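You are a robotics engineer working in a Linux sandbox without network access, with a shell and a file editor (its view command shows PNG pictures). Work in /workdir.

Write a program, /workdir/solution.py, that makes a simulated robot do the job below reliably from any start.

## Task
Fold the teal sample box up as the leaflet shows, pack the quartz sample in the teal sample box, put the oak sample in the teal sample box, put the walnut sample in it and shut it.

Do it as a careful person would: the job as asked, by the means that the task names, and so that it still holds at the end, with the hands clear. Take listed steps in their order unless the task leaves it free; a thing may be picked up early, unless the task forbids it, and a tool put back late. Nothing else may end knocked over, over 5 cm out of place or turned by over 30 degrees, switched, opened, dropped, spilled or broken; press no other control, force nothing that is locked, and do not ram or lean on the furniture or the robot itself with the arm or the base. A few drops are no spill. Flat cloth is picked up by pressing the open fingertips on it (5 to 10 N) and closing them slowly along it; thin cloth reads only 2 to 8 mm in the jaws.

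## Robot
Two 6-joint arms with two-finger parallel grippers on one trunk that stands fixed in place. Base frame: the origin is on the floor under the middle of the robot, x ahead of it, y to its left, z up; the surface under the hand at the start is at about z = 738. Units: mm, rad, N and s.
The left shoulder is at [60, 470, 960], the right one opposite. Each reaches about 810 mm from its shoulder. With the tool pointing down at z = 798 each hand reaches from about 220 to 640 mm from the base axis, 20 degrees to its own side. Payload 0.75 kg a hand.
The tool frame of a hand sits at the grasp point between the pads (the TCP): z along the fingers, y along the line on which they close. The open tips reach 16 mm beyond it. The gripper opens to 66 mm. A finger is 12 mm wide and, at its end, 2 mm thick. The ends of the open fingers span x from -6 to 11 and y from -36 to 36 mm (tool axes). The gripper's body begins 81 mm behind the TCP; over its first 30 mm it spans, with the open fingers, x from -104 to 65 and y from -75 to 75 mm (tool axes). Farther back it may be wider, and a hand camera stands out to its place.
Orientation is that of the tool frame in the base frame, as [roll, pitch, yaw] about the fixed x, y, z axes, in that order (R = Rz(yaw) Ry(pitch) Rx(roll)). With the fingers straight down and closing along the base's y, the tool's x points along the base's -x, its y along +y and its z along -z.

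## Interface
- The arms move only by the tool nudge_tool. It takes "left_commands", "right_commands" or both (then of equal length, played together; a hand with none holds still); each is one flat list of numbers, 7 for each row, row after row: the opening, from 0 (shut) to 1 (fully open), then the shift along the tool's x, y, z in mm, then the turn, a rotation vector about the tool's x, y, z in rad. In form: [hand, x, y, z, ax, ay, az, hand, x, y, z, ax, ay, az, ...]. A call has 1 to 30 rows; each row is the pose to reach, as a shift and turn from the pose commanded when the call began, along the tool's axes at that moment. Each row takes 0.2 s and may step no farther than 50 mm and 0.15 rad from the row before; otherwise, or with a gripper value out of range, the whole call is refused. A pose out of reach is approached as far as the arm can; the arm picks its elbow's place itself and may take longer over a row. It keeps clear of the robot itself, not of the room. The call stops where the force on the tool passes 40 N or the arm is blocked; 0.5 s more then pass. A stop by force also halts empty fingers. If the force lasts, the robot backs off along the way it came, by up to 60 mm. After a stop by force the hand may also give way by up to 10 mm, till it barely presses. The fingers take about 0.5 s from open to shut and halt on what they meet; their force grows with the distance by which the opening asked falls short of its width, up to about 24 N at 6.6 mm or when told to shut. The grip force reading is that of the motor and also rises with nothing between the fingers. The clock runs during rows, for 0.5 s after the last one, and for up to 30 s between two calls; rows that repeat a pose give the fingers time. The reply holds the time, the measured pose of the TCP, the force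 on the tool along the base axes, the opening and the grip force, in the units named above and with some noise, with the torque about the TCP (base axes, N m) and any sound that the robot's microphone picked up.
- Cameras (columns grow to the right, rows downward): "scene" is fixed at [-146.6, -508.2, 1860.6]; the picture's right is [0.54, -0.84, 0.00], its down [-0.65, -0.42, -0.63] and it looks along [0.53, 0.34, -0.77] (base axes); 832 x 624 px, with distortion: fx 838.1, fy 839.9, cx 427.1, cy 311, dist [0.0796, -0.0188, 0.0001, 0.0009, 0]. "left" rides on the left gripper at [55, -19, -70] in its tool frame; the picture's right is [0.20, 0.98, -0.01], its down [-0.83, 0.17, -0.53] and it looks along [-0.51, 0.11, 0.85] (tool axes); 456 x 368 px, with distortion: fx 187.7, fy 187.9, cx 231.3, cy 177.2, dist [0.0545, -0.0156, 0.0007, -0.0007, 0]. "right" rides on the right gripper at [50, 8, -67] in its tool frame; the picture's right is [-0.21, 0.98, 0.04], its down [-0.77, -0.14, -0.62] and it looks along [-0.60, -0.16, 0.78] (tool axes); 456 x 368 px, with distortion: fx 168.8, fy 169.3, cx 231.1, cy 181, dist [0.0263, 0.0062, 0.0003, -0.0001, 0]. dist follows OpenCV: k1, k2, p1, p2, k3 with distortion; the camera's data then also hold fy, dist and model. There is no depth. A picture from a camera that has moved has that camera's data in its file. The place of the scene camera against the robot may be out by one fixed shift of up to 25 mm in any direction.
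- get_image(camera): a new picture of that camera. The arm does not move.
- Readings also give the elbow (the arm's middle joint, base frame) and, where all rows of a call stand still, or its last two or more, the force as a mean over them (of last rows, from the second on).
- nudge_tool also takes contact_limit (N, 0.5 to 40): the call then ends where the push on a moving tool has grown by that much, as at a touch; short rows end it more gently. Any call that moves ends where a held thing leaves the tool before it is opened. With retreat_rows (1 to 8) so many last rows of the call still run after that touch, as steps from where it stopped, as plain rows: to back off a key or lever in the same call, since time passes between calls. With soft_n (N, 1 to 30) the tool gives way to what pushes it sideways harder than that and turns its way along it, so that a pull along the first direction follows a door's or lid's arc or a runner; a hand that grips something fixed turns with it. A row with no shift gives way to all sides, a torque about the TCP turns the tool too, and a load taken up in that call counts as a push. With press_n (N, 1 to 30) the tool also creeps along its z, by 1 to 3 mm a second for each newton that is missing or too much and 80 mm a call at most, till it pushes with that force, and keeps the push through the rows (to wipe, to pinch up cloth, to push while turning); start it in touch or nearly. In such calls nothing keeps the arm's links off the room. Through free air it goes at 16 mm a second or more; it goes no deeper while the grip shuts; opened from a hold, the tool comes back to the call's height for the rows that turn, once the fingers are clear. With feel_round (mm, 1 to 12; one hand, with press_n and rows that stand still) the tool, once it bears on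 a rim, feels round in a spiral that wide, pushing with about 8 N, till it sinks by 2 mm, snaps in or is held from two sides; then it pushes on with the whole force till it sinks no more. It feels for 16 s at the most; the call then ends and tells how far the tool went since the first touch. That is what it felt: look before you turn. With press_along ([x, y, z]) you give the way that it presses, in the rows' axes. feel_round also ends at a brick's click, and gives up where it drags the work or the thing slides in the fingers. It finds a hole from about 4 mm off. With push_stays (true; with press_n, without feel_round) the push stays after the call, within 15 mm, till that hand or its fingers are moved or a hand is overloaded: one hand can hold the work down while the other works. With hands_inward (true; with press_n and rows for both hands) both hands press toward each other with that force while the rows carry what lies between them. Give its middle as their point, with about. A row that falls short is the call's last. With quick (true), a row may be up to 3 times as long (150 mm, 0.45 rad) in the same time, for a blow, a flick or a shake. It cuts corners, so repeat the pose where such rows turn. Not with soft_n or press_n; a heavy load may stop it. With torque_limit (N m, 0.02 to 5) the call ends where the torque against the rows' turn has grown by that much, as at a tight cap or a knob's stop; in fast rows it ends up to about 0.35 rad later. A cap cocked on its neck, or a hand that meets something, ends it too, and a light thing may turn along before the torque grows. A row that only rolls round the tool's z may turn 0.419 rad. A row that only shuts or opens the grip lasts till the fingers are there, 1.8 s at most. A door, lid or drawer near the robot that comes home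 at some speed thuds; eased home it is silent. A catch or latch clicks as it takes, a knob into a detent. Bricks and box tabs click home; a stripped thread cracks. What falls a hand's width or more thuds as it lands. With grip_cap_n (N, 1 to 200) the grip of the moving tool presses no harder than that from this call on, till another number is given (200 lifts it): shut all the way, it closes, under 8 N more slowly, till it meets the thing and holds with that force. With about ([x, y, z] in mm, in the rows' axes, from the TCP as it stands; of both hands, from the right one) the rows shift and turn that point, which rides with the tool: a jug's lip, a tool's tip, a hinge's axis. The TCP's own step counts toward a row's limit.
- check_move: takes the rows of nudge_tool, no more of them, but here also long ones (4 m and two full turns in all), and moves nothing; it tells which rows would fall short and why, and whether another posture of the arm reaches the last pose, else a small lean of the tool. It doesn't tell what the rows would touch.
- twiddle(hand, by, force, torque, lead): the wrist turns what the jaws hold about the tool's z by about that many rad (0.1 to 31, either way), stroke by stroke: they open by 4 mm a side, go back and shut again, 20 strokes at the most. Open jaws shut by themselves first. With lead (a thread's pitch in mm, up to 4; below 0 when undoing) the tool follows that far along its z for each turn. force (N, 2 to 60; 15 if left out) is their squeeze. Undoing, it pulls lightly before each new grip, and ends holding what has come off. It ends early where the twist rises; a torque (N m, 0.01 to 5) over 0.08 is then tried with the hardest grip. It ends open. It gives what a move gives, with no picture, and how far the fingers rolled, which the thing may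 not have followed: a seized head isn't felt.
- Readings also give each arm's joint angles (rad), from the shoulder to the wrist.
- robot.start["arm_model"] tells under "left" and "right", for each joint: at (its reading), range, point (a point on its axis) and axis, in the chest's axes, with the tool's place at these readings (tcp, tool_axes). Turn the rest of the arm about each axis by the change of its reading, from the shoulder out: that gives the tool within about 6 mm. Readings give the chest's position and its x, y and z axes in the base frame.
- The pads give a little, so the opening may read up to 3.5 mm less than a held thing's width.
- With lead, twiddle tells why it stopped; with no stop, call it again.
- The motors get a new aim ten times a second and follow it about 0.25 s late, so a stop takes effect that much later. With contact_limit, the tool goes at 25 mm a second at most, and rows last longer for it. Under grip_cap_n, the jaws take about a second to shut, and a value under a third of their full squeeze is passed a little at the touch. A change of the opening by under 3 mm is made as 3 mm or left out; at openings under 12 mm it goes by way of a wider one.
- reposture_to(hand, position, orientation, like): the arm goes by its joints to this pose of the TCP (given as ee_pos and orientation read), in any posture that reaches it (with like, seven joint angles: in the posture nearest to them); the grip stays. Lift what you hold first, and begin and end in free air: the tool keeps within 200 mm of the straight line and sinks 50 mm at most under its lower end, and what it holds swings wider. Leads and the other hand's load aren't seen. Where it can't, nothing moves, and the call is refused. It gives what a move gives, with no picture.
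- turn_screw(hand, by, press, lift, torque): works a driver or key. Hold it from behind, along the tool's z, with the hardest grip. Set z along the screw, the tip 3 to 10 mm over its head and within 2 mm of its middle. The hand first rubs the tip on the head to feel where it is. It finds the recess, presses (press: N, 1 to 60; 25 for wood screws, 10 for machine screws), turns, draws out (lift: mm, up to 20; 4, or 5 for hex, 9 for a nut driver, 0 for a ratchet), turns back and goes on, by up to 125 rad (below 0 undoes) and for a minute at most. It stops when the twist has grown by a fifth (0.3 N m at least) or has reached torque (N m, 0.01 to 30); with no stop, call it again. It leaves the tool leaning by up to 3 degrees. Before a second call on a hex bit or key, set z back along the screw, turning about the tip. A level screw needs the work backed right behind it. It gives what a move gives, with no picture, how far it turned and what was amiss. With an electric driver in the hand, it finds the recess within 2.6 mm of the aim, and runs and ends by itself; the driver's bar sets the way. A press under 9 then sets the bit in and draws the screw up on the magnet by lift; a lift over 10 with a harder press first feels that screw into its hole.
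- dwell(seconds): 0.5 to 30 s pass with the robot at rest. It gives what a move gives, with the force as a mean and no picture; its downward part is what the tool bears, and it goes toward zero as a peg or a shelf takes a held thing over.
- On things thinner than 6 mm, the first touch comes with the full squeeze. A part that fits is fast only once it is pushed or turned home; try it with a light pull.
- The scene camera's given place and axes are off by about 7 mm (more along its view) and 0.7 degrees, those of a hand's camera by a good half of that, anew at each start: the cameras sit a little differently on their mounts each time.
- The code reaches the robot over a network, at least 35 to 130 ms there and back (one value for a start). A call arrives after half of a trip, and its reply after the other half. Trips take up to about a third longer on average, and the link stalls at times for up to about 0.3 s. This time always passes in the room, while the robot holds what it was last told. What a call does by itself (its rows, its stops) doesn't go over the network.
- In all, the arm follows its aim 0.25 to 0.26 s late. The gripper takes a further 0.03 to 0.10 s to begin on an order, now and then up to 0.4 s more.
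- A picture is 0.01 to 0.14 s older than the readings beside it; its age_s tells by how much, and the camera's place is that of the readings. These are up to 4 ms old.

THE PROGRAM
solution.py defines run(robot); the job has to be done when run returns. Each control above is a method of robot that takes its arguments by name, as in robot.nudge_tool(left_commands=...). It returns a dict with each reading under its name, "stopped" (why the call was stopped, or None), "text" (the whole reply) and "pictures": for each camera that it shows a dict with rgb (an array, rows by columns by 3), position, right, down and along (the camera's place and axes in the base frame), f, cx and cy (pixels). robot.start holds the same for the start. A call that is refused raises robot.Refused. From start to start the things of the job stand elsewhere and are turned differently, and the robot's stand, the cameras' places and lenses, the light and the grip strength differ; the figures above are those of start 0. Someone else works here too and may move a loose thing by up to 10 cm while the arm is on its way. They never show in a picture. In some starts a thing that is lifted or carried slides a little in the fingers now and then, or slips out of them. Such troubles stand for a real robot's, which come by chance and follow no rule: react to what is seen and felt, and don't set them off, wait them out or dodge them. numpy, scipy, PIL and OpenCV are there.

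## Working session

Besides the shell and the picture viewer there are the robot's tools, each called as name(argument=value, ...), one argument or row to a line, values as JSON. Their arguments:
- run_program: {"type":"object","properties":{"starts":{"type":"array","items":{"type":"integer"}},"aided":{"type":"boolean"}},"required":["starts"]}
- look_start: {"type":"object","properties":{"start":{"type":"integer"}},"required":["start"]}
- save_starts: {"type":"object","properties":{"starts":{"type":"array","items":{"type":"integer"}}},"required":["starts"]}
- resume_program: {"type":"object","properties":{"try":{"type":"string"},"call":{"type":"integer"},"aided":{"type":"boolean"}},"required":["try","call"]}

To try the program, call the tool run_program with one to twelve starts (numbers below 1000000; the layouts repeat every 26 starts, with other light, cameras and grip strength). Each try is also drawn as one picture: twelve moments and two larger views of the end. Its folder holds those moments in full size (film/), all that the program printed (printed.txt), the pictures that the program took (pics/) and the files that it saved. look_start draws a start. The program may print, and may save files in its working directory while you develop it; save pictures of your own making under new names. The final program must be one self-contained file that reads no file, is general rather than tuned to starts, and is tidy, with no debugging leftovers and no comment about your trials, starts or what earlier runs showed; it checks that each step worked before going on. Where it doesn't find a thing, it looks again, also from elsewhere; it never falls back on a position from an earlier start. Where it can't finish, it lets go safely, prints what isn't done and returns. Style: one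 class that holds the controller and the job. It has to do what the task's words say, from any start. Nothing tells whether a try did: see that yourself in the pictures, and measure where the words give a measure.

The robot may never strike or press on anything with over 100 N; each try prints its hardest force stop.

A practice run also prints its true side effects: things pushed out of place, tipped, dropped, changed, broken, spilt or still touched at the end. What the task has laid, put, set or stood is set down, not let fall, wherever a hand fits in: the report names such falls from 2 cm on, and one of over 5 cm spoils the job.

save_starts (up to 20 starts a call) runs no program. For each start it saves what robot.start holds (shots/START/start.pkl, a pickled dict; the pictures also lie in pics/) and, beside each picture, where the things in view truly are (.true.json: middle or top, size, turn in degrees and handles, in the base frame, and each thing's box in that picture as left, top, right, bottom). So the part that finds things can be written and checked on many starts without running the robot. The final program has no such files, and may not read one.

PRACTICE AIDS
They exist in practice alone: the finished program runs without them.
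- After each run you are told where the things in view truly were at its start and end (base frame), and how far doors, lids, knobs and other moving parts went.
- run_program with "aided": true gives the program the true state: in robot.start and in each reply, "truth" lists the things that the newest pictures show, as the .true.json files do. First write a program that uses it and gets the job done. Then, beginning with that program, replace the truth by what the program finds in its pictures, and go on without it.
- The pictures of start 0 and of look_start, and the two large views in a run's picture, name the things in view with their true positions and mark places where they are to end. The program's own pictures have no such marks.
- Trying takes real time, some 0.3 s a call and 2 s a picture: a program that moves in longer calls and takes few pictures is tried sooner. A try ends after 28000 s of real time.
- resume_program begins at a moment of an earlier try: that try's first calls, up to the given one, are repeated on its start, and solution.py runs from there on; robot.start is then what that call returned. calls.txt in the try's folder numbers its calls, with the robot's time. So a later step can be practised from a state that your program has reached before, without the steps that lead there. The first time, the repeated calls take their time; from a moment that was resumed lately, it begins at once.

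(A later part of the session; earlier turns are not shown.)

```bash
cd /workdir && sed -n 420,800p box.py
```

```text
        if other is not None:
            gap = norm(centres[:, None] - other[0], axis=2) - radii[:, None] - other[1] - 10
            away = centres - other[0][gap.argmin(1)]
            yield gap.min(1), away / norm(away, axis=1, keepdims=True)

    def solve(self, hand, T, near, other, stay):
        """Joints for a tip pose, with the orientation giving way to limits and obstacles; also both misses."""
        q, work = near.copy(), self.finger_y[hand] * LEFT
        for step in range(40):
            F, points, axes = self.arm(hand, q)
            tip, over = apply(F, FINGERTIP + work), np.clip(q, PLAN_MIN, PLAN_MAX) - q
            miss, twist = apply(T, work) - tip, rotvec(T[:3, :3] @ F[:3, :3].T)
            J = [3 * np.cross(axes, tip - points).T, 25 * axes.T, stay * np.eye(6), np.diag(600. * (over != 0))]
            errors, overlap = [3 * miss, 25 * twist, stay * (near - q), 600 * over], 0
            centres, radii, joint = self.balls(hand, q)
            for gap, way in self.gaps(centres, radii, other):
                for i in np.flatnonzero(gap < 0):
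                    J.append(1.5 * np.cross(axes, centres[i] - points) @ way[i] * (np.arange(6) <= joint[i]))
                    errors.append([-1.5 * gap[i]])
                    overlap = max(overlap, -gap[i])
            J = np.vstack(J)
            change = np.linalg.solve(J.T @ J + (20 + 2 * step ** 2) * np.eye(6), J.T @ np.concatenate(errors))
            q = q + change * .25 / max(abs(change).max(), .25)
            if abs(change).max() < 2e-4:
                break
        return q, max(norm(miss), overlap / 3, 100 * abs(over).max()), norm(twist)

    def best_posture(self, hand, T, other):
        offsets = self.cal[hand][7:13] * 1e-3
        options = [self.solve(hand, T, np.clip(q - offsets, PLAN_MIN, PLAN_MAX), other, .3)
                   for q in postures(hand, T @ shifted(-FINGERTIP))]
        q, miss, _ = min(options, key=lambda o: o[1] + 3 * o[2] + .15 * abs(o[0][3]) + .03 * abs(o[0][5]))
        if miss > 2:
            raise RuntimeError(f'the {hand} hand cannot reach {T[:3, 3].round()}')
        return q

    def command(self, hand):
        """The pose to ask for, so that the soft joints come where they are meant to be and push as they should."""
        q = self.want[hand]
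        weight = gravity(hand, q)
        push = self.leverage(hand, q).T @ self.pushing[hand] * 1e-3 / STIFFNESS
        lead = (FRICTION + LOAD_FRICTION * abs(weight)) * self.lean[hand]
        return forward(hand, np.clip(q + lead - SAG * weight + push, JOINT_MIN, JOINT_MAX))

    def play(self, tracks, jaws=None, rate=5, gentle=False, later=False):
        """Run rows of joint angles while the forces change by at most 'rate' a row; 'later' joins the next call."""
        count = len(next(iter(tracks.values())))
        for k in range(count):
            for hand, track in tracks.items():
                step, change = track[k] - self.want[hand], self.force[hand] - self.pushing[hand]
                swap = np.clip(step / .0003, -.17, .17) if gentle else step / .0015
                self.lean[hand] = np.clip(self.lean[hand] + swap, -1, 1)
                self.pushing[hand] = self.pushing[hand] + change / min(count - k, norm(change) // rate + 1)
                self.want[hand] = track[k]
            self.jaw.update({hand: widths[k] for hand, widths in (jaws or {}).items()})
            self.rows.append({hand: (self.command(hand), self.jaw[hand]) for hand in tracks})
        if not later:
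            self.send()

    def call(self, control, **arguments):
        try:
            reply = getattr(self.robot, control)(**arguments)
        except self.robot.Refused as refusal:
            raise RuntimeError(f'{control} was refused: {refusal}') from refusal
        self.clicks += sum(line.count('click') for line in reply['text'].split('\n') if 'heard' in line)
        return reply

    def send(self):
        """Send the waiting rows, cut into steps and calls that the robot takes."""
        rows, self.rows, slips = self.rows, [], 0
        while rows:
            fine = [{hand: (self.cmd[hand], 0) for hand in rows[0]}]
            for new in rows:
                old = fine[-1]
                n = 1 + int(max(strides(old[hand][0], new[hand][0], 48, .14) for hand in new))
                fine += [{hand: (blend(old[hand][0], T, (i + 1) / n), jaw) for hand, (T, jaw) in new.items()}
                         for i in range(n)]
            commands = {hand + '_commands': [] for hand in fine[0]}
            for row in fine[1:31]:
                for hand, (T, jaw) in row.items():
                    D, opening = inv(self.cmd[hand]) @ T, np.clip(jaw / OPEN, 0, 1)
                    commands[hand + '_commands'] += np.r_[opening, D[:3, 3], rotvec(D[:3, :3])].tolist()
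            self.last = self.call('nudge_tool', **commands)
            text, stop = self.last['text'], self.last['stopped']
            cut = re.search(r'stopped in row (\d+)', text) or re.search(r'arm can: row (\d+)', text)
            done = int(cut.group(1)) if cut else len(fine[1:31])
            self.cmd.update({hand: T for hand, (T, _) in fine[done].items()})
            rows = fine[done + 1:]
            if stop:
                self.cmd = {hand: self.resting_command(hand) for hand in HANDS}
            if stop and 'left the tool' in stop and not self.carrying and slips < 5:
                # Card that slides out from between the fingers is no mishap.
                both = {hand: (self.command(hand), self.jaw[hand]) for hand in HANDS}
                rows, slips = [{**both, **row} for row in rows or fine[-1:]], slips + 1
            elif stop or cut:
                for hand in HANDS if stop else fine[0]:
                    self.want[hand] = self.joints(hand)
                raise RuntimeError(stop or 'a pose was out of reach')

    def resync(self):
        """In free air, make the robot's commanded poses exactly those that are on record here."""
        for hand, T in self.cmd.items():
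            try:
                self.last = self.call('reposture_to', hand=hand, position=T[:3, 3].tolist(),
                                      orientation=Rotation.from_matrix(T[:3, :3]).as_euler('xyz').tolist(),
                                      like=np.insert(self.want[hand], 2, 0).tolist())
            except RuntimeError as trouble:
                print(trouble)

    def path(self, speed=60, hold=0, jaw=None, rate=5, gentle=False, later=False, **poses):
        """Take the hands that are named along straight lines through tip poses, and rest for 'hold' rows."""
        poses = {hand: [self.goal(hand), *(P if isinstance(P, list) else [P])] for hand, P in poses.items()}
        tracks = {hand: [self.want[hand]] for hand in HANDS}
        for k in range(1, len(next(iter(poses.values())))):
            n = 1 + int(max(strides(P[k - 1], P[k], .2 * speed, np.clip(.0015 * speed, .04, .125))
                            for P in poses.values()))
            for i, (hand, P) in itertools.product(range(n), poses.items()):
                other = self.balls(OTHER[hand], tracks[OTHER[hand]][-1])
                q, miss, _ = self.solve(hand, blend(P[k - 1], P[k], (i + 1) / n), tracks[hand][-1], other, 8)
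                if miss > 2:
                    raise RuntimeError(f'the {hand} hand cannot reach {P[k][:3, 3].round()}')
                tracks[hand].append(q)
        parts = np.int32(np.max([abs(np.diff(tracks[hand], axis=0)).max(1) for hand in poses], 0) // .2 + 1)
        tracks = {hand: [a + (b - a) * (i + 1) / n for a, b, n in zip(Q, Q[1:], parts) for i in range(n)]
                  + Q[-1:] * hold for hand, Q in tracks.items() if hand in poses}
        jaws = {hand: np.r_[np.linspace(self.jaw[hand], width, parts.sum() + 1)[1:], [width] * hold]
                for hand, width in (jaw or {}).items()}
        self.play(tracks, jaws, rate, gentle, later)

    def move(self, hand, *poses, **options):
        self.path(**options, **{hand: list(poses)})

    def work(self, hand, *poses, **options):
        """Move one hand while the other stays and takes up its force."""
        self.path(**options, **{hand: list(poses), OTHER[hand]: [self.goal(OTHER[hand])] * len(poses)})

    def rise(self, height, *hands):
        self.path(speed=120, **{hand: lift(self.goal(hand), height) for hand in hands})

    def swing(self, **poses):
        """Go through free air by the joints."""
        ends, longest = {}, 0
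        for hand, T in poses.items():
            other = OTHER[hand]
            settled = other in ends or other not in poses
            obstacle = self.balls(other, ends.get(other, self.want[other])) if settled else None
            ends[hand] = self.best_posture(hand, T, obstacle)
            way = [forward(hand, q) for q in np.linspace(self.want[hand], ends[hand], 9)]
            longest = max(longest, *(strides(A, B, 36, .125) for A, B in zip(way, way[1:])))
        eased = .5 - .5 * np.cos(np.linspace(0, np.pi, int(4 * np.pi * longest) + 3)[1:, None])
        self.play({hand: self.want[hand] + eased * (q - self.want[hand]) for hand, q in ends.items()})

    def grip(self, hand, width, rows=1):
        self.jaw[hand] = width
        self.play({hand: [self.want[hand]] * rows})

    def exert(self, hand, force, rows):
        self.force[hand] = force
        self.play({hand: [self.want[hand]] * rows})

    def push(self, hand, force):
        """Set a hand's force along the box's axes; a hand that pins the box leans against it."""
        other = OTHER[hand]
        self.force[hand] = self.box[:3, :3] @ force
        if self.force[other][2]:
            self.force[other] = -.55 * self.force[hand] * LEVEL + self.force[other] * UP

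    def bear(self, hand, way, most):
        """Push harder along a way (box frame), by what the fingertip's lag asks."""
        along = self.box[:3, :3] @ way
        give = ((along @ self.leverage(hand, self.want[hand])) ** 2 / STIFFNESS).sum() * 1e-3
        for _ in range(3):
            self.exert(hand, along * np.clip(norm(self.force[hand]) + self.lag(hand) @ way / give, 0, most), 2)

    def pin(self, hand, T, force):
        self.move(hand, lift(T, 12), speed=120)
        self.move(hand, lift(T, 1))
        self.exert(hand, -force * UP, 4)

    def unpin(self, hand):
        self.exert(hand, 0 * UP, 4)
        self.move(hand, *[lift(self.goal(hand), z) for z in (3, 7, 12, 110)], speed=150)

    def let_go(self):
        """Stop pushing, open the jaws a little and draw both hands clear, as far as that goes."""
        self.rows, self.carrying = [], False
        for hand in HANDS:
            self.force[hand], self.finger_y[hand] = 0 * UP, 0.
            self.jaw[hand] = np.clip(self.width(hand) + 12, 25, OPEN)
        with contextlib.suppress(RuntimeError):
            self.play({hand: [self.want[hand]] * 3 for hand in HANDS}, rate=99)
        for hand in HANDS:
            T = self.goal(hand)
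            rise = max(5, self.box[2, 3] + (300 if self.fold['back wall'] > 8 else 140) - T[2, 3])
            back = -min(rise, 60) * T[:3, 2] * LEVEL
            for aside in (back, 0 * back):
                with contextlib.suppress(RuntimeError):
                    self.move(hand, lift(T, 2), lift(T, 4),
                              *[shifted(aside) @ lift(T, z) for z in (min(rise, 60), rise)])
                    break

    def at(self, point, R, across=0):
        """The hand pose that puts the spot this far across the jaws at a point of the box frame."""
        return self.box @ pose(R, point - across * R[:, 1])

    def reaching(self, hand, point, closing):
        """The fingertips at a point, tilted away from the shoulder no more than the reach asks."""
        x, y, _ = point - SHOULDER[hand]
        tilt = np.arcsin(np.clip((np.hypot(x, y) - 555) / 215, 0, .8))
        return pose(tilted(np.degrees(np.arctan2(y, x)), np.degrees(tilt), closing), point)

    def one_finger(self, point, R, side):
        """The lowest corner of the open finger on this side at a point of the box frame."""
        return self.at(point + 4.5 * abs(R[2, 0]) * UP, R, FINGER_CORNERS[0, 1] * np.sign(R[:, 1] @ side))

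    def pinning(self, hand, x, y):
        return self.at([x, y, 4], facing([-.2 * np.sign(x - 20), .45 * SIDE[hand], -1], SIDE[hand] * LEFT))

    def astride(self, point, lean, width=0):
        """Fingers that close along the box's length: one tip at the point, the other 'width' toward the lid."""
        return self.at(point + width / 2 * turned(LEFT, UP, lean), facing(turned(-UP, LEFT, lean), -AHEAD))

    # ------------------------------------------------------------------ pictures and calibration

    def look(self, *cameras):
        return [self.view(camera, self.call('get_image', camera=camera)['pictures'][camera]) for camera in cameras]

    def view(self, camera, picture):
        view = dict(picture, camera=camera)
        if camera in HANDS:
            q = np.delete(self.last[camera + '_joint angles'], 2)
            T, F = camera_pose(picture) @ inv(self.mount[camera]), forward(camera, q)
            J = jacobian(camera, q) * np.repeat([1, 200], 3)[:, None]
            miss = np.r_[T[:3, 3] - F[:3, 3], 200 * rotvec(T[:3, :3] @ F[:3, :3].T)]
            view['q'] = q + np.linalg.solve(J.T @ J + 400 * np.eye(6), J.T @ miss)
        return view

    def eye(self, view, cal=None):
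        """The true pose of the camera that took a view."""
        camera = view['camera']
        cal = self.cal[camera] if cal is None else cal
        seat = pose(rotmat(cal[3:6] * 1e-3), cal[:3])
        if camera in HANDS:
            return shifted(cal[13:]) @ forward(camera, view['q'] + cal[7:13] * 1e-3) @ self.mount[camera] @ seat
        return camera_pose(view) @ seat

    def from_above(self, view, image, area, step, height):
        """An image of a view, laid out on a level plane: rows along x, columns along y."""
        x, y = np.meshgrid(*[np.arange(*span, step) for span in area], indexing='ij')
        points = apply(inv(self.eye(view)), np.stack([x, y, np.full_like(x, height)], -1))
        pixels = np.float32(project(view, points))
        pixels[points[..., 2] < 10] = -9
        return cv2.remap(image, pixels[..., 0], pixels[..., 1], cv2.INTER_CUBIC)

    @staticmethod
    def outline_distances():
        """A map, in mm steps, of the signed distance to the flat blank's outline."""
        card = np.zeros((3600, 2400), np.uint8)
        for *_, outline in PANELS.values():
            cv2.fillPoly(card, [np.int32(np.round(np.add(outline, [300, 370]) * 4))], 1)
        for slot in (232, 333):
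            card[1114:1132, 4 * slot:4 * (slot + 35)] = 0
        outside, inside = (cv2.distanceTransform(mask, cv2.DIST_L2, 0) for mask in (1 - card, card))
        return (outside - inside)[::4, ::4] / 4 + .12

    def off_blank(self, x, y):
        return map_coordinates(self.outline, [y + 370, x + 300], order=1, mode='nearest', output=float)

    @staticmethod
    def traced(view):
        """A view with its teal and its wood marked, and with the rays along which the two meet."""
        rgb = blur(view['rgb'], .6)
        tint = tealness(blur(rgb, .8))
        teal, wood = tint > .15, (tint < -.02) & (rgb[..., 0] > 60)
        beside, rim = wood & (grow(teal, 15) > 0), np.zeros((0, 3))
        if beside.sum() > 50:
            ground, card = unit(np.median(rgb[beside], 0)), np.median(rgb[teal], 0)
            share = rgb @ (card - ground * (card @ ground))
            share = share / np.maximum(grow(cv2.blur(share, (3, 3)), 7), 1) - .5
            between, pixels = (grow(teal, 5) > 0) & (grow(wood, 7) > 0), []
            for dy, dx in ((0, 1), (1, 0)):
                beyond = np.roll(share, (-dy, -dx), (0, 1))
                y, x = np.add(np.nonzero((between & (share * beyond < 0))[2:-2, 2:-2]), 2)
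                u = share[y, x] / (share[y, x] - beyond[y, x])
                pixels.append(np.c_[x + dx * u, y + dy * u])
            pixels = np.vstack(pixels)[::3, None].copy()
            if len(pixels) > 13:
                rays = cv2.undistortPointsIter(pixels, *lens(view), None, None, (3, 30, 1e-9))[:, 0]
                rim = np.c_[rays, np.ones(len(rays))]
        return dict(view, teal=teal, wood=wood, rim=rim)

    def misfit(self, view, eye):
        """How far (px) the rim in a view lies from the flat blank's outline, for a camera pose in the box frame."""
        rays = view['rim'] @ eye[:3, :3].T
        far = (1.5 - eye[2, 3]) / np.minimum(rays[:, 2], -.05)
        return self.off_blank(*(eye[:2, 3] + far[:, None] * rays[:, :2]).T) / (far / view['f'] + .5)

    def finger_pixels(self, views):
        """Where the outer corners of the open fingertips show in the pictures of one hand."""
        grey, found = blur(np.mean([view['rgb'][..., 1] for view in views], 0), .5), []
        for k, corner in zip((1, -1), FINGER_CORNERS):
            marks = corner + [[0, 0, 0], [-8, 0, 0], [4, 6 * k, -16]]
            pixel, end, back = project(views[0], apply(inv(self.mount[views[0]['camera']]), marks))
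            out = unit(unit(pixel - back) + unit(pixel - end))
            across = np.array([-out[1], out[0]])
            for size in (30, 14, 8):
                u, v = np.meshgrid(*[np.linspace(-size, size, 121)] * 2, indexing='ij')
                grid = np.float32(pixel + u[..., None] * out + v[..., None] * across)
                patch = cv2.remap(grey, grid[..., 0], grid[..., 1], cv2.INTER_LINEAR)
                dark = patch < (np.percentile(patch[:20], 15) + np.median(patch[90:, 30:91])) / 2
                parts = cv2.connectedComponents(np.uint8(dark))[1]
                finger = parts == np.bincount(parts[:20].ravel(), minlength=2)[1:].argmax() + 1
                if finger.any():
                    a, b = (u + v / 2)[finger].max(), (u - v / 2)[finger].max()
                    pixel = pixel + out * (a + b) / 2 + across * (a - b)
            found.append(pixel)
        return np.array(found)

    def calibrate(self, views, scales):
        """Fit the blank's pose, the cameras' seats and the joints' offsets; tells which share of the rim fits."""
        own = {camera: [view for view in views if view['camera'] == camera] for camera in CAMERAS}
        fingers = {hand: self.finger_pixels(own[hand]) for hand in HANDS}
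        part = {'scene': slice(4, 11), 'left': slice(11, 27), 'right': slice(27, 43)}
        start = self.box

        def blank(x):
            return start @ pose(rot_z(x[3] * 1e-3), x[:3])

        @functools.lru_cache(maxsize=None)
        def errors(camera, place, cal):
            cal, to_blank = np.array(cal), inv(blank(place))
            found = [self.misfit(view, to_blank @ self.eye(view, cal)) - cal[6] for view in own[camera]]
            if camera in HANDS:
                seat = self.mount[camera] @ pose(rotmat(cal[3:6] * 1e-3), cal[:3])
                off = project(own[camera][0], apply(inv(seat), FINGER_CORNERS)) - fingers[camera]
                found.append(np.tile(.1 * off.ravel(), 1000))
            return np.concatenate(found)

        seat_spread = [4] * 3 + [6] * 3 + [.3]
        arm_spread = [30] * 3 + [60] * 3 + [4] * 3
        spread = np.array([1e3] * 4 + [20] * 3 + [10] * 3 + [.3] + (seat_spread + arm_spread) * 2)
        x = descend(lambda x: np.concatenate([errors(c, tuple(x[:4]), tuple(x[part[c]])) for c in CAMERAS]),
                    np.concatenate([np.zeros(4), *(self.cal[camera] for camera in part)]), spread, scales)
        self.box, self.cal = blank(x), {camera: x[part[camera]] for camera in CAMERAS}
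        return np.mean(np.concatenate([abs(self.misfit(view, inv(self.box) @ self.eye(view))) < 1.5 for view in views]))

    def match_blank(self, views):
        """The flat blank's rough pose, by matching its shape on a map of the table, and how well it matches."""
        plan = sum(self.from_above(view, np.float32(view['teal']) - .7 * np.float32(view['wood']),
                                   ((-200, 1100), (-900, 1000)), 8., self.box[2, 3]) for view in views)
        x, y = np.meshgrid(*[np.arange(-400, 401, 8.)] * 2, indexing='ij')
        found = []
        for a in np.radians(np.arange(-180, 180, 4)):
            shape = np.float32(self.off_blank(np.cos(a) * x + np.sin(a) * y, np.cos(a) * y - np.sin(a) * x) < 0)
            _, score, _, (column, row) = cv2.minMaxLoc(cv2.matchTemplate(plan, shape, cv2.TM_CCORR))
            found.append((score / shape.sum(), a, 200 + 8 * row, -500 + 8 * column))
        score, a, x, y = max(found)
        return pose(rot_z(a), [x, y, self.box[2, 3]]), score

    def find_blank(self):
        """Find the flat blank from high above the table; gives the views."""
        self.jaw = dict.fromkeys(HANDS, OPEN)
        for x, y, z in ((270, 200, 1080), (300, 380, 1100), (400, 200, 1100)):
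            self.swing(**{hand: pose(tilted(0, 0, 90 + 20 * SIDE[hand]), [x, -y * SIDE[hand], z]) for hand in HANDS})
            self.resync()
            views = [self.traced(view) for view in self.look(*CAMERAS)]
            rough, score = self.match_blank(views)
            if score > .9:
                break
        else:
            raise RuntimeError('the flat box is not to be seen')

        def blank(x):
            return rough @ pose(rot_z(x[2] * 1e-3), x * LEVEL)

        self.box = blank(descend(lambda x: np.concatenate([self.misfit(v, inv(blank(x)) @ self.eye(v)) for v in views]),
                                 np.zeros(3), np.full(3, 1e3), (20, 14, 10, 7, 5, 3, 2, 1.5, 1.5)))
        return views

    def survey(self, views, stands):
        """Look at the flat blank from more stands (azimuth, tilt, closing line, distance) and calibrate on it."""
```

```bash
cd /workdir && sed -n 800,1130p box.py
```

```text
        """Look at the flat blank from more stands (azimuth, tilt, closing line, distance) and calibrate on it."""
        views, middle = list(views), apply(self.box, 75 * LEFT)[1]
        for azimuth, tilt, closing, distance in stands:
            poses = {}
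            for hand, side in SIDE.items():
                R = tilted(side * azimuth, tilt, 90 + side * (closing - 90))
                aim = apply(self.box, (75 - 185 * side) * LEFT)
                x, y, z = aim - R @ apply(self.mount[hand], distance * unit([0, -.3, 1]))
                place = np.clip(x, 280, 500), middle - side * max(side * (middle - y), 150), max(z, aim[2] + 110)
                poses[hand] = within_reach(hand, pose(R, place))
            with contextlib.suppress(RuntimeError):
                self.swing(**poses)
                views += [self.traced(view) for view in self.look(*HANDS)]
        fitting = self.calibrate(views, (8, 6, 4, 3, 2, 2, 1.5, 1.5, 1.5))
        self.see_samples(views)
        self.map_table(views)
        return fitting > .7

    # ------------------------------------------------------------------ the box's place and folds

    def panel_mesh(self):
        """Convex hulls of the panels, and short pieces of their cut edges, for drawing the box."""
        hulls, cuts = [], []
        for index, (*_, outline) in enumerate(PANELS.values()):
            hull = cv2.convexHull(np.float32(outline))[:, 0].astype(float)
            hulls.append(hull[np.minimum(np.arange(8), len(hull) - 1)])
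            for start, end in zip(hull, np.roll(hull, -1, 0)):
                out = unit([end[1] - start[1], start[0] - end[0], 0])
                points = np.linspace(start, end, int(norm(end - start) / 14) + 2)
                free = self.off_blank(*((points[:-1] + points[1:]) / 2 + 3 * out[:2]).T) > 1
                cuts += [(index, [[*a, -1.5], [*a, 1.5], [*b, 1.5], [*b, -1.5]], out)
                         for a, b in zip(points[:-1][free], points[1:][free])]
        hulls = np.array(hulls)
        normals = (np.roll(hulls, -1, 1) - hulls)[..., ::-1] * [1, -1]
        solid = np.concatenate([np.dstack([hulls, np.full(hulls.shape[:2], z)]) for z in (-1.5, 1.5)], 1)
        owner, quad, out = map(np.array, zip(*cuts))
        return dict(hull=solid, normal=normals, limit=(normals * hulls).sum(2), owner=owner, quad=quad, out=out)

    @staticmethod
    def subpixels(K, points):
        points = points @ K.T
        return np.int32(16 * points[..., :2] / np.maximum(points[..., 2:], 15))

    def evidence(self, view, scale):
        """A view without distortion as a map: 1 teal, -1 not teal, 0 hidden by the dark robot or a sample."""
        rgb = blur(view['rgb'], .5)
        tint, bright = tealness(rgb), rgb.max(2)
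        teal = tint > .15
        around = (tint < .06) & (grow(teal, 25) > 0)
        if min(teal.sum(), around.sum()) < 200:
            return None
        lit = bright > .62 * np.percentile(bright[around], 70)
        high, low = np.median(tint[teal]), np.median(tint[around & lit])
        votes = np.float32(np.clip(1.4 * (2 * tint - high - low) / (high - low), -1, 1))
        votes[(votes < 0) & (grow(lit & (votes < 0), 3) == 0)] = 0
        K, distortion = lens(view)
        scaled, size = K * [[scale], [scale], [1]], tuple(int(n * scale) for n in votes.shape[::-1])
        maps = cv2.initUndistortRectifyMap(K, distortion, None, scaled, size, cv2.CV_32F)
        votes = cv2.remap(blur(votes, .4 / scale) if scale < 1 else votes, *maps, cv2.INTER_LINEAR)
        to_camera, hidden = inv(self.eye(view)), np.zeros(votes.shape, np.uint8)
        for T in filter(self.in_tray, self.samples.values()):
            block = apply(to_camera @ T, np.vstack([1.1 * SAMPLE_CORNERS, 1.1 * SAMPLE_CORNERS - 20 * UP]))
            cv2.fillConvexPoly(hidden, cv2.convexHull(self.subpixels(scaled, block)), 1, shift=4)
        return np.where(hidden, votes.clip(0), votes), scaled, to_camera

    def draw(self, poses, K, shape):
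        """Where teal shows, for panel poses in a camera's frame. Cut edges are not teal."""
        mesh, R, p, owner = self.mesh, poses[:, :3, :3], poses[:, :3, 3], self.mesh['owner']
        image = np.zeros(shape, np.uint8)
        for pixels in self.subpixels(K, mesh['hull'] @ R.transpose(0, 2, 1) + p[:, None]):
            cv2.fillConvexPoly(image, cv2.convexHull(pixels), 1, shift=4)
        quads = mesh['quad'] @ R[owner].transpose(0, 2, 1) + p[owner, None]
        centres = quads.mean(1)
        shown = (centres * np.einsum('kij,kj->ki', R[owner], mesh['out'])).sum(1) < -.25 * norm(centres, axis=1)
        eye, rays = -(p[:, None] @ R), centres[shown] @ R
        u = -eye[..., 2] / (rays[..., 2] + 1e-9)
        hits = (eye + u[..., None] * rays)[..., :2]
        hidden = ((hits @ mesh['normal'].transpose(0, 2, 1) <= mesh['limit'][:, None]).all(2) & (u > 0) & (u < 1)
                  & (np.arange(len(poses))[:, None] != owner[shown]))
        return cv2.fillPoly(image, list(self.subpixels(K, quads[shown][~hidden.any(0)])), 0, shift=4)

    def match(self, evidence, box, fold):
        poses, total = box @ panel_poses(fold), 0
        for votes, K, to_camera in evidence:
            drawn = self.draw(to_camera @ poses, K, votes.shape)
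            total += cv2.mean(votes, drawn)[0] * cv2.countNonZero(drawn)
        return total

    def unexplained(self, evidence):
        """The share of the box's image in which the model and the pictures disagree."""
        poses, wrong, right = self.box @ panel_poses(self.fold), 1, 1
        for votes, K, to_camera in evidence:
            drawn = self.draw(to_camera @ poses, K, votes.shape)
            wrong += morph(grow(drawn, 15) * (votes * (2. * drawn - 1) < -.5), cv2.MORPH_ERODE, 3).sum()
            right += (drawn * (votes > .5)).sum()
        return wrong / right

    def scan(self, evidence, *hinges):
        """Set these hinges to the angles that match best."""
        spans = [np.arange(-48 if name in EARS else 0, 121 if len(hinges) == 1 else 97, 6.) for name in hinges]
        folds = ({**self.fold, **dict(zip(hinges, angles))} for angles in itertools.product(*spans))
        self.fold = max(folds, key=lambda fold: self.match(evidence, self.box, fold))

    def refine(self, evidence, hinges, steps):
        """Climb to the best match by the box's place and turn and by these hinges."""
        ways, pivot = list(np.eye(3 + len(hinges))), 60 * LEFT
        if hinges in (FRONT, BACK):
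            ways.append(ways[3] - 1.3 * ways[4])
        best = self.match(evidence, self.box, self.fold)
        for step, way in itertools.product(steps, ways):
            for change in (step * way, -step * way):
                before = best
                for _ in range(8):
                    R = rot_z(change[2] / 170)
                    box = self.box @ pose(R, pivot - R @ pivot + change[:3] * LEVEL)
                    fold = {**self.fold, **{name: max(self.fold[name] + a, -60 if name in EARS else 0)
                                            for name, a in zip(hinges, change[3:])}}
                    score = self.match(evidence, box, fold)
                    if score <= best:
                        break
                    best, self.box, self.fold = score, box, fold
                if best > before:
                    break

    def measure(self, views, hinges):
        """Fit the box's pose and these hinges to the views; tells the share that stays unexplained."""
        self.see_samples([view for view in views if view['camera'] != 'left'])
        coarse, fine = (list(filter(None, (self.evidence(view, scale) for view in views))) for scale in (.5, 1.5))
        hinges += tuple(name for name in EARS if PANELS[name][0] in hinges)
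        groups = [hinges] if hinges in (FRONT, BACK) else [[name] for name in hinges]
        for evidence, steps in ((coarse, (16, 8, 8, 4, 4, 2)), (fine, (3, 2, 1, 1, .5))):
            for group in groups:
                self.scan(evidence if len(group) == 1 else coarse, *group)
            self.refine(evidence, hinges, steps)
        return self.unexplained(coarse)

    def inspect(self, *hinges):
        """Look at the box from four stands, and measure where it is and how these hinges stand."""
        self.jaw = dict.fromkeys(HANDS, OPEN)
        high = 130 * (self.fold['flap'] > 30)
        back = 90 * (self.fold['near back ear'] > 60 and 'near back ear' not in hinges)
        for tolerance in (.03, .06, .15):
            self.swing(left=within_reach('left', self.at([-20, 175 + back, 170 + high], tilted(-90, 35, 165))),
                       right=within_reach('right', self.at([-20, -115, 170], tilted(90, 35, 15))))
            views = self.look(*HANDS)
            self.swing(left=within_reach('left', self.at([-150, 230, 200 + high], tilted(0, 10, 90))),
                       right=within_reach('right', self.at([-150, -170, 200], tilted(0, 10, 90))))
            self.resync()
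            if self.measure(views + self.look(*CAMERAS), hinges) < tolerance:
                return
        raise RuntimeError('the box does not look as it should')

    # ------------------------------------------------------------------ the samples and the table

    def spot_samples(self, view, height, area=((170, 800), (-850, 330))):
        """The labelled blocks whose tops show at this height, each as (doubt, name, pose of its top)."""
        step, origin, eye = 1.5, np.array(area)[:, 0], self.eye(view)[:3, 3]
        image = np.log(np.float32(self.from_above(view, view['rgb'], area, step, height)) + 6)
        white = morph(image[..., 2] + .3 * image[..., 0], cv2.MORPH_CLOSE, 5)
        strips = cv2.morphologyEx(white, cv2.MORPH_TOPHAT, disc(17))
        strips = blur(morph(strips, cv2.MORPH_ERODE, 4), 6)
        word = [[[k * u, v, 0] for u in np.linspace(*span, 7) for v in (-1.5, 1.5)]
                for span in ((11.5, 15.5), (0, 9)) for k in (1, -1)]
        rings = np.array([LABEL + border(18, 5), LABEL + border(23, 9.5), border(38.3, 22.3), border(41.7, 25.7),
                          border(31, 4) + 11 * LEFT, LABEL + word])
        u, v, _ = rings[[1, 2, 4]].reshape(-1, 3).T
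        smooth = np.c_[u ** 0, u, v, u * u]
        shading = smooth @ np.linalg.pinv(smooth)

        def placed(x):
            return pose(rot_z(x[2] / 40), [*x[:2], height])

        def colours(x):
            pixels = np.float32((apply(placed(x), rings)[..., :2] - origin) / step).reshape(len(rings), -1, 2)
            return cv2.remap(image, pixels[..., 1], pixels[..., 0], cv2.INTER_LINEAR).reshape(rings.shape)

        def worth(x):
            label, around, inner, outer, top, _ = colours(x).mean(2)
            return (np.sqrt(np.maximum(label - around, 0)[:, 2]).sum() + .7 * np.sqrt(norm(inner - outer, axis=1)).sum()
                    - abs(inner - top.mean(0)).mean(1).sum())

        peaks = np.argwhere((strips == grow(strips, 21)) & (strips > .05))
        for peak in sorted(peaks, key=lambda p: -white[tuple(p)] - 2 * strips[tuple(p)])[:25]:
            x = max((np.r_[origin + step * peak + (rot_z(a) @ (along * AHEAD - LABEL))[:2], 40 * a]
                     for a in np.arange(0, 6.28, .175) for along in (-5, 0, 5)), key=worth)
            for size in (3, 3, 2, 2, 1, 1, 1, .5, .5):
                x = max([x, *(x + size * np.eye(3)), *(x - size * np.eye(3))], key=worth)
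            T, (label, around, inner, outer, top, letters) = placed(x), colours(x)
            tint = np.exp(np.median([around, top], (0, 1, 2)) - np.percentile(label, 80, axis=(0, 1)))
            looks = np.array([tint.mean(), tint[0] - tint[2], letters[:2].mean() - letters[2:].mean()])
            unlike, name = min((norm((looks - LOOKS[name]) / [.15, .05, .13]), name) for name in LOOKS)
            contrast = (label - around).mean(1)[:, 2].min()
            face = np.reshape([around, inner, top], (-1, 3))
            uneven = np.percentile(abs(face - shading @ face), 85)
            edge = np.sort(norm((inner - outer).mean(1), axis=1))[1]
            clear = contrast > .3 and uneven < .18 and outer.max(2).min() > 1.9
            expected = name in self.samples and strides(T, self.samples[name], 30 if self.carrying else 12, .25) < 1
            if edge > .07 and unlike < 2.6 and (clear or expected and contrast > .1 and uneven < .4):
                far = norm(eye - T[:3, 3]) / view['f']
                yield far + (view['camera'] != 'right') + 8 * uneven + .3 * unlike, name, T

    def in_tray(self, T):
        return self.fold['front wall'] > 80 and abs((inv(self.box) @ T)[:2, 3]).max() < 85

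    def see_samples(self, views):
        """Note where the views show samples; gives their names."""
        least = {}
        for view in views:
            for doubt, name, T in self.spot_samples(view, self.box[2, 3] + SAMPLE_TOP):
                if doubt < least.get(name, np.inf):
                    sight = (self.eye(view) - T)[:3, 3]
                    least[name], self.samples[name] = doubt, shifted(3 * self.in_tray(T) * sight / sight[2]) @ T
        return set(least)

    def find_sample(self, name):
        """Look for a sample from above: where it last was, and then all over the table and the box."""
        self.jaw['right'] = OPEN
        last = np.clip(self.samples[name][:2, 3] if name in self.samples else [400, -330], [290, -650], [620, -30])
        over_box = np.clip(self.box[:2, 3] - [0, 40], [300, -400], [470, -40])
        for x, y, closing in ((*last, 90), (320, -280, 70), (470, -330, 110), (*over_box, 120), (330, -560, 30),
                              (500, -520, 90), (*last, 170), (400, -400, 200)):
            above = self.reaching('right', np.array([x, y, self.box[2, 3]]), closing) @ shifted(-230 * UP)
            self.swing(right=within_reach('right', above))
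            views = self.look('right', 'scene')
            seen = self.see_samples(views)
            self.map_table(views)
            if name in seen:
                return
        raise RuntimeError(f'the {name} sample is not to be seen')

    def map_table(self, views):
        """Mark the cells that look like the table round the box and the samples."""
        things = np.any([self.swept([self.box]),
                         *(hull_cells(apply(T, SAMPLE_CORNERS)) for T in self.samples.values())], 0)
        self.covered = self.covered | things
        for view in views:
            image = self.from_above(view, blur(view['rgb'], 1), AREA, CELL, self.box[2, 3] - 1.5)
            image = cv2.medianBlur(image, 3).clip(0)
            light = image.sum(2) + 1
            hue, around = image / light[..., None], (grow(things, 17) > things) & (tealness(image) < 0) & (light > 20)
            if around.sum() < 200:
                continue
            around &= light > .7 * np.percentile(light[around], 80)
            ratio, tinge = light / np.median(light[around]), norm(hue - np.median(hue[around], 0), axis=2)
            alike = (tinge < .022) & (abs(np.log(ratio)) < .4) & (morph(ratio, cv2.MORPH_GRADIENT, 3) < .2)
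            parts = cv2.connectedComponents(morph(np.uint8(alike), cv2.MORPH_OPEN, 3), connectivity=4)[1]
            self.bare = self.bare | np.isin(parts, parts[around]) & (parts > 0)
            self.strange = self.strange + ((tinge > .022) & (ratio > .8) & (tealness(image) < .1)) - alike

    def table(self):
        """The cells of the table, and those of them on which something strange stands."""
        whole = hull_cells(GRID[self.bare if self.bare.any() else self.covered]) & ~self.void
        taken = np.uint8((self.strange > 0) & whole & (grow(self.covered, 5) == 0))
        for kind, size in ((cv2.MORPH_OPEN, 3), (cv2.MORPH_CLOSE, 17), (cv2.MORPH_OPEN, 11)):
            taken = cv2.morphologyEx(taken, kind, disc(size))
        return whole, taken > 0

    def swept(self, boxes):
        """The cells that the box passes over between these poses."""
        return np.any([hull_cells(np.vstack([apply(box @ T, hull) for box in boxes]))
                       for T, hull in zip(panel_poses(self.fold), self.mesh['hull'])], 0)

    def place_for(self, name):
        """The pose for folding a panel: as near to its home as the table and what stands on it allow."""
        x, y = LID_HOME if 'lid' in (name, PANELS[name][0]) else TRAY_HOME
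        borne = FOOTING['base'] + FOOTING.get(name, []) * (name not in FLAT_FOLDS or int(self.fold[name] < 20))
        whole, taken = self.table()
        moves = np.array(list(itertools.product(range(0, 141, 5), range(-40, 61, 5), range(-45, 121, 15))))
        poses = np.array([pose(rot_z(a / 280), [x + u, v, self.box[2, 3]]) @ shifted(y * LEFT) for u, v, a in moves])

        def short(cells, spots, margin):
            points = np.array(spots) @ poses[:, :2, :2].transpose(0, 2, 1) + poses[:, None, :2, 3]
            return (margin - read(depth(cells), points).min(1)).clip(0)

        lacking = short(whole, borne, 10) + (read(DISTANCE['right'], poses[:, :2, 3]) - 660).clip(0)
        best = np.argmin(norm(moves, axis=1) + 6 * lacking + 2 * short(~taken, ELBOW_ROOM, 25))
        if lacking[best] > 25:
            raise RuntimeError('the table has no place for the box that both hands reach')
        return poses[best]

    def zone(self, target):
        """The cells that the box needs on its way to a pose, and those that the folds to come will need."""
        cells = self.swept([blend(self.box, target, u) for u in np.linspace(0, 1, 5)])
        cells |= hull_cells(apply(self.place_for('lid'), border(108, 103).reshape(-1, 3)))
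        if self.fold['front wall'] < 20:
            place = self.place_for('front wall')
            cells |= hull_cells(apply(place, border(95, 208).reshape(-1, 3)))
            cells |= hull_cells(apply(place, border(20, 242).reshape(-1, 3)))
        return cells

    def room(self, name, zone):
        """For each cell, how much room a sample would have to spare there."""
        others = [norm(GRID - T[:2, 3], axis=2) - 100 for other, T in self.samples.items() if other != name]
        whole, taken = self.table()
        sure = whole & (morph(np.uint8(self.bare | self.covered), cv2.MORPH_CLOSE, 11) > 0)
        return np.min([depth(~zone) - 55, depth(~taken) - 80, depth(sure) - 35, GRID[..., 0] - 285, *others], 0)

    def can_follow(self, *poses):
        """Whether the right hand can pass through these poses without leaving their orientation."""
        other = self.balls('left', self.want['left'])
        try:
            q = self.best_posture('right', poses[0], other)
        except RuntimeError:
            return False
        for (A, B), u in itertools.product(zip(poses, poses[1:]), (.25, .5, .75, 1)):
            q, miss, twist = self.solve('right', blend(A, B, u), q, other, 1)
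            if miss > 1 or twist > .07:
                return False
        return True

    @staticmethod
    def grasps(T, most):
        """Hand poses that close across a sample's width and tilt by no more than 'most', the straightest first."""
        found = []
        tilts = [tilt for tilt in (0, 10, -10, 20, -20, 30, -30, 39, -39, 47, -47) if abs(tilt) <= most]
        for tilt, skew, flip in itertools.product(tilts, (0, 18, -18) if most > 20 else (0,), (0, 180)):
            R = T[:3, :3] @ tilted(flip + skew, tilt, flip + skew + 90)
            point = T[:3, 3] - (15 - 4 * abs(R[2, 0])) * UP + 5 * R[:, 2] * LEVEL
            found.append((abs(tilt) + 2 * abs(skew) + 4 * R[0, 0], pose(R, point)))
        return [grasp for _, grasp in sorted(found, key=lambda option: option[0])]

    @staticmethod
    def set_downs(grasp, spot, lengthwise):
        """Hand poses, leaning toward the shoulder if at all, that lay a grasped sample along a line at a spot."""
        a = np.arctan2(lengthwise[1], lengthwise[0]) - np.arctan2(grasp[1, 0], grasp[0, 0])
        turns = [rot_z(turn) @ grasp[:3, :3] for turn in sorted((a, a + np.pi), key=np.cos, reverse=True)]
        return [pose(R, [*spot, grasp[2, 3]]) for R in turns if R[:2, 2] @ (spot - SHOULDER['right'][:2]) > -1]

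    def holds_sample(self):
        return 41 < self.width('right') < 52
```

```bash
cd /workdir && sed -n 1130,1430p box.py
```

```text
    def slid(self, name, grip):
        """How far a held sample has slid from the pose 'grip' that it had in the fingers."""
        T = self.samples[name] = self.tip('right') @ grip
        area = [(middle - 90, middle + 90) for middle in T[:2, 3]]
        found = [(seen - T)[:3, 3] for _, kind, seen in self.spot_samples(self.look('right')[0], T[2, 3], area)
                 if kind == name]
        return T[:3, 0] * (T[:3, 0] @ min(found, key=norm, default=0 * UP))

    def check_on(self, name, grasp):
        """Look at a sample from behind a pose that grasps it, or else from elsewhere."""
        self.move('right', grasp @ shifted([12, 0, -100]), speed=120)
        if name not in self.see_samples(self.look('right')):
            self.find_sample(name)

    def carry(self, name, routes, tilt):
        """Pick a sample up and set it down by one of the routes for its grasp; False if no grasp suits."""
        self.jaw['right'] = OPEN
        for _ in range(4):
            T = self.samples[name]
            plan = next(([grasp, *route] for grasp in self.grasps(T, tilt) if self.can_follow(lift(grasp, 90), grasp)
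                         for route in routes(grasp)
                         if self.can_follow(lift(grasp, 90), grasp, *route, lift(route[-1], 90))), None)
            if plan is None:
                return False
            self.swing(right=lift(plan[0], 90))
            self.check_on(name, plan[0])
            if abs(apply(inv(T) @ self.samples[name], SAMPLE_CORNERS) - SAMPLE_CORNERS).max() < 10:
                break
        else:
            raise RuntimeError(f'the {name} sample does not stay where it was seen')
        grasp, *route, end = self.samples[name] @ inv(T) @ plan[0], *plan[1:]
        self.swing(right=lift(plan[0], 90))
        self.move('right', lift(grasp, 30), later=True)
        for height, slack in ((7, 4), (0, 7)):
            self.move('right', lift(grasp, height), hold=1)
            if self.lag('right')[2] < -slack:
                raise RuntimeError('a finger came down on something')
        self.grip('right', 0, 2)
        if not self.holds_sample():
            raise RuntimeError(f'no hold on the {name} sample')
        self.carrying, grip = True, inv(self.tip('right')) @ self.samples[name]
        try:
            self.move('right', route[0])
            self.move('right', *route[1:], speed=90)
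            end, self.samples[name] = shifted(-self.slid(name, grip)) @ end, end @ grip
            self.move('right', lift(end, (route[-1] - end)[2, 3]), lift(end, -2), speed=30, hold=1)
        except RuntimeError:
            self.grip('right', 0, 2)
            if self.holds_sample():
                here = self.goal('right')
                self.move('right', lift(here, (grasp - here)[2, 3] + 75), lift(grasp, 75), grasp)
            raise
        self.carrying = False
        self.grip('right', 57, 2)
        self.move('right', lift(end, 25), lift(end, 70), speed=90)
        self.jaw['right'] = OPEN
        self.check_on(name, end)
        return True

    def fetch(self, name):
        """Slide a sample that the right jaws cannot grasp toward them, with the hand that reaches it."""
        top = self.samples[name][:3, 3]
        hand = 'right' if read(DISTANCE['right'], top) < 730 else 'left'
        room = self.room(name, self.swept([self.box]))
        way = np.min([read(room, top[:2] + u * (GRID - top[:2])) + 30 * (1 - u) for u in (.25, .5, .75, 1)], 0)
        spot = best_cell(5 * np.minimum(way, 720 - DISTANCE[hand]).clip(None, 0) - DISTANCE['right'].clip(560)
                         - .2 * norm(GRID - top[:2], axis=2))
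        self.slide({hand: lambda u: top + u * np.r_[spot - top[:2], 0]}, 11)
        self.find_sample(name)

    def park(self, name, zone):
        """Set a sample down on a free spot of the table, outside the zone and within reach."""
        far = DISTANCE['right']
        room = np.min([self.room(name, zone), 650 - far, far - 260], 0)
        spot = best_cell(room.clip(None, 20) - .3 * (far - 540).clip(0)
                         - .04 * norm(GRID - self.samples[name][:2, 3], axis=2) + 2 * room.clip(None, 0))
        if read(room, spot) < -8:
            raise RuntimeError('there is no room on the table')

        def routes(grasp):
            height = 64 if self.in_tray(grasp) else 30
            for end in self.set_downs(grasp, spot, spot - SHOULDER['right'][:2]):
                yield [lift(grasp, height), lift(end, height), end]

        if not self.carry(name, routes, 47):
            self.fetch(name)

    def make_room(self, target):
        """Move the samples out of the way that the box takes to a pose, and within the right hand's reach."""
        for _ in range(14):
            zone = self.zone(target)
            loose = [(read(DISTANCE['right'], T[:3, 3]), read(depth(~zone), T[:3, 3]), name)
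                     for name, T in self.samples.items() if not self.in_tray(T)]
            name = next((name for far, clear, name in sorted(loose) if clear < 46 or far > 715), None)
            if name is None:
                return
            if not self.attempt(self.park, name, zone):
                self.find_sample(name)
        raise RuntimeError('a sample stays in the way')

    def packed(self, name):
        """Whether a sample lies in the tray and leaves room for the wings and the flap."""
        x, y, _ = apply(inv(self.box) @ self.samples[name], SAMPLE_CORNERS).T
        return abs(x).max() < 80 and -82 < y.min() and y.max() < 93

    def free_slot(self, name):
        """The place and turn in the tray, nearest to a sample's own, that the other samples leave free."""
        own = SLOTS[name]
        others = [inv(T) @ self.box for other, T in self.samples.items() if other != name and self.in_tray(T)]
        needed = np.vstack([SAMPLE_CORNERS, *border(40, 24), *border(8, 34)])

        def cost(slot):
            points = apply(pose(rot_z(np.radians(slot[2])), [*slot[:2], 0]), needed)
            gap = min([(abs(apply(T, points)[:, :2]) - [40, 24]).max(1).min() for T in others] + [4])
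            return norm(np.subtract(slot, own)) - 100 * gap

        return min([own, *itertools.product(np.linspace(-38, 38, 9), np.linspace(-38, 38, 9), (0, 90))], key=cost)

    def put_in(self, name):
        x, y, turn = self.free_slot(name)
        slot = self.box @ pose(rot_z(np.radians(turn)), [x, y, 0])

        def routes(grasp):
            here, inside = inv(self.box) @ grasp, self.in_tray(grasp)
            floor, edge = here[2, 3] + 3 * (not inside), np.clip(here[:2, 3], -155, 155)
            over_wall = [] if inside else [(*edge, 30), (*edge, 64), (*np.clip(edge, -25, 25), 64)]
            points = apply(self.box, np.add([*over_wall, (.7 * x, .7 * y, 30), (x, y, 0)], floor * UP))
            for end in self.set_downs(grasp, slot[:2, 3], slot[:2, 0]):
                yield [lift(grasp, 30), *(pose(end[:3, :3], point) for point in points)]

        if not self.carry(name, routes, 20):
            self.park(name, self.zone(self.box))

    def pack(self, name):
        for _ in range(8):
            self.inspect()
            self.find_sample(name)
            if self.packed(name) or self.attempt(self.put_in, name) and self.packed(name):
                return
        raise RuntimeError(f'the {name} sample does not go into the box')

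    # ------------------------------------------------------------------ sliding the box

    def slide(self, ways, force):
        """Press fingertips on a thing and slide it; each hand's way gives its point for a share from 0 to 1."""
        def on(hand, u, z=0):
            return lift(self.reaching(hand, ways[hand](u), 90 + 20 * SIDE[hand]), z)

        def go(stations, **options):
            self.path(**options, **{hand: [on(hand, *station) for station in stations] for hand in ways})

        self.jaw = dict.fromkeys(HANDS, 0.)
        aside = {hand: pose(tilted(0, 0, 90 + 20 * side), [300, -300 * side, 950]) for hand, side in SIDE.items()}
        self.swing(**{hand: on(hand, 0, 70) if hand in ways else aside[hand] for hand in HANDS})
        go([(0, 12)], speed=120, later=True)
        go([(0, 0)], speed=30)
        self.force.update(dict.fromkeys(ways, -force * UP))
        go([(0, 0)], hold=2)
        for hand in ways:
            self.force[hand] = self.force[hand] + np.clip(self.last[hand + '_ft_force'][2] - 20, 0, 7) * UP
        ends = {hand: (on(hand, 1) + self.tip(hand) - self.goal(hand))[:3, 3] for hand in ways}
        for k in range(7):
            short = {hand: (ends[hand] - self.tip(hand)[:3, 3]) * LEVEL for hand in ways}
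            if k and max(map(norm, short.values())) < 4:
                break
            for hand in ways:
                self.force[hand] = self.force[hand] + 3 * short[hand] / (norm(short[hand]) + 6)
            go([(u, 0) for u in ((1, 1) if k else (.25, .5, .75, 1))], speed=70)
        self.force.update(dict.fromkeys(ways, 0 * UP))
        go([(1, 0)], hold=2)
        go([(1, 130)], speed=150)

    def drag(self, target):
        """Slide the box to a pose, with both hands where both reach it."""
        def far(hand, point):
            return max(norm((apply(box, point) - SHOULDER[hand])[:2]) for box in (self.box, target))

        def way(spot):
            return lambda u: apply(blend(self.box, target, u), spot)

        spots = {}
        for hand, y in (('left', 60), ('left', 175), ('left', 250),
                        ('right', -125 if self.fold['front wall'] < 20 else -55)):
            spot = np.array([np.clip(330 - apply(self.box, y * LEFT)[0], -25, 70), y, 1.5])
            if far(hand, spot) < 690 and apply(self.box, spot)[0] > PLATFORM_FRONT + 80:
                spots[hand] = spot
        if len(spots) < 2:
            spot = np.array([np.clip(300 - apply(self.box, 65 * LEFT)[0], 0, 70), 65, 1.5])
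            spots = {min(HANDS, key=lambda hand: far(hand, spot)): spot}
        self.slide({hand: way(spot) for hand, spot in spots.items()}, 13)

    def stands_at(self, target, slack):
        off = inv(target) @ self.box
        return abs(off[0, 3]) < slack and abs(off[1, 3]) < 1.7 * slack and abs(off[1, 0]) < slack / 150

    def place_blank(self):
        """Find the things, calibrate, and slide the flat blank to where both hands can work on it."""
        for _ in range(3):
            views = self.find_blank()
            self.calibrate(views, (40, 30, 25, 20, 15, 12, 10, 8, 6, 4, 3, 2, 2))
            if self.survey(views, ((90, 35, 40, 260), (90, 15, 90, 190), (130, 25, 170, 260))):
                break
        for name in SLOTS:
            if name not in self.samples:
                self.find_sample(name)
        for _ in range(7):
            target = self.place_for('near side')
            self.make_room(target)
            if not self.stands_at(target, 9):
                self.attempt(self.drag, target)
            views = self.find_blank()
            self.see_samples(views)
            if self.stands_at(target, 9) and self.survey(views, (
                    (130, 25, 170, 260), (20, 30, 140, 240), (90, 15, 90, 190),
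                    (90, 35, 40, 260), (30, 10, -10, 240), (0, 0, 90, 300))):
                return
        raise RuntimeError('the flat box cannot be brought into place')

    def bring(self, name):
        target = self.place_for(name)
        for _ in range(6):
            self.make_room(target)
            if self.stands_at(target, 12):
                return
            self.attempt(self.drag, target)
            self.inspect()
        raise RuntimeError('the box does not slide')

    # ------------------------------------------------------------------ folding

    def lift_edge(self, hand, crease, out, length, R, push):
        """Raise a flat panel by pushing a fingertip's corner against its cut edge; tells whether the corner held."""
        def at(a, r, z):
            return self.one_finger(crease + (length + r) * turned(out, UP, a) + z * UP, R, out)

        self.move(hand, at(0, 9, 14), speed=120, later=True)
        self.move(hand, at(0, 8, 1), at(0, 8, -3), speed=25, later=True)
        self.exert(hand, -7 * UP, 2)
        z = -4 - self.lag(hand)[2]
        self.force[hand] = 0 * UP
        if z < -6.5:  # the finger is beyond the table's edge
            self.void = self.void | ((GRID - apply(self.box, crease + length * out)[:2]) @ (self.box[:2, :3] @ out) > -15)
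            self.move(hand, at(0, 12, -3), at(0, 12, 14))
            return False
        self.move(hand, at(0, 8, z), at(0, 8, z + 4), at(0, 5, z), at(0, -1, z), speed=25)
        for share in (.6, 1):
            self.push(hand, -share * push * out)
            self.work(hand, at(0, -1, z), hold=2)
        r, z = -1 - self.lag(hand) @ out, z - self.lag(hand)[2]
        holding = -push * out + 3 * unit((self.goal(hand)[:3, 3] - SHOULDER[hand]) * LEVEL) @ self.box[:3, :3]
        self.push(hand, holding + 1.5 * UP)
        self.work(hand, at(0, r, z + 1), speed=max(z + 4, abs(r + 1), 1) / 2.2, gentle=True, rate=.13, later=True)
        self.push(hand, holding + 180 / length * UP)
        for a, speed in ((6, .2), (16, .3), (32, .4)):
            self.work(hand, at(a, r, z), speed=length * speed, rate=.1, later=a < 32)
        held = self.lag(hand) @ out < 10 + length / 15
        self.push(hand, 0 * UP)
        self.work(hand, *[at(32, r, z + 6 * (not held)) for r in (3, 12, 25)], rate=7)
        return held

    def fold_flat(self, name, most, effort):
        """Get a finger under a panel that lies on the table and fold it over to the angle 'most'."""
        hand, along, first, last, spot, push = FLAT_FOLDS[name]
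        _, crease, out, outline = PANELS[name]
        if name == 'front wall':
            chord = on_front(self.fold[name], self.fold['wall top'], 50) - crease
        else:
            chord = ((outline @ out[:2]).max() - crease @ out) * turned(out, UP, self.fold[name])
        other, edge = OTHER[hand], abs(np.cross(out, UP))
        crease, low = crease + along * edge, -edge * np.sign(edge @ first)
        length, angle = norm(chord), np.degrees(np.arctan2(chord[2], chord @ out))

        def way(a):
            return turned(out, UP, a)

        def fingers(a):
            return facing(unit(first) + min(a / 80, 1) * (unit(last) - unit(first)), low)

        def at(a, extra=0):
            """The finger's inner face against the panel's edge, with its tip a little past that."""
            R = fingers(a)
            shank = unit(unit(edge * (R[:, 2] @ edge) - R[:, 2]) + .07 * out)
            rim = crease + length * way(a) - 1.5 * way(a + 90)
            past = shank * min(12, (rim[2] + 1) / shank[2]) if shank @ way(a + 90) > 0 else 12 * way(a)
            return self.one_finger(rim + extra * out - past, R, out)

        self.finger_y[hand] = FINGER_CORNERS[0, 1] * np.sign(fingers(0)[:, 1] @ out)
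        self.jaw, pin = {hand: OPEN, other: 0.}, self.pinning(other, *spot)
        self.swing(**{other: lift(pin, 80), hand: lift(at(angle, 8), 70)})
        self.pin(other, pin, 22)
        corner = facing(edge * np.clip(edge @ first / -first[2], -.55, .55) - .11 * out - UP, low - .15 * out)
        gapes = chord[2] > (7 if effort == 1 else 13)
        under = gapes or self.lift_edge(hand, crease, out, length, corner, effort * push)
        if under:
            angle = max(angle, 9)
            self.move(hand, lift(at(angle, 10), 12), speed=120)
            self.move(hand, at(angle, 10), at(angle, -2), speed=30)
            self.push(hand, -5 * out)
            self.work(hand, at(angle, -2), hold=1)
            stages = np.linspace(angle, most, int((most - angle) / 35) + 2)
```

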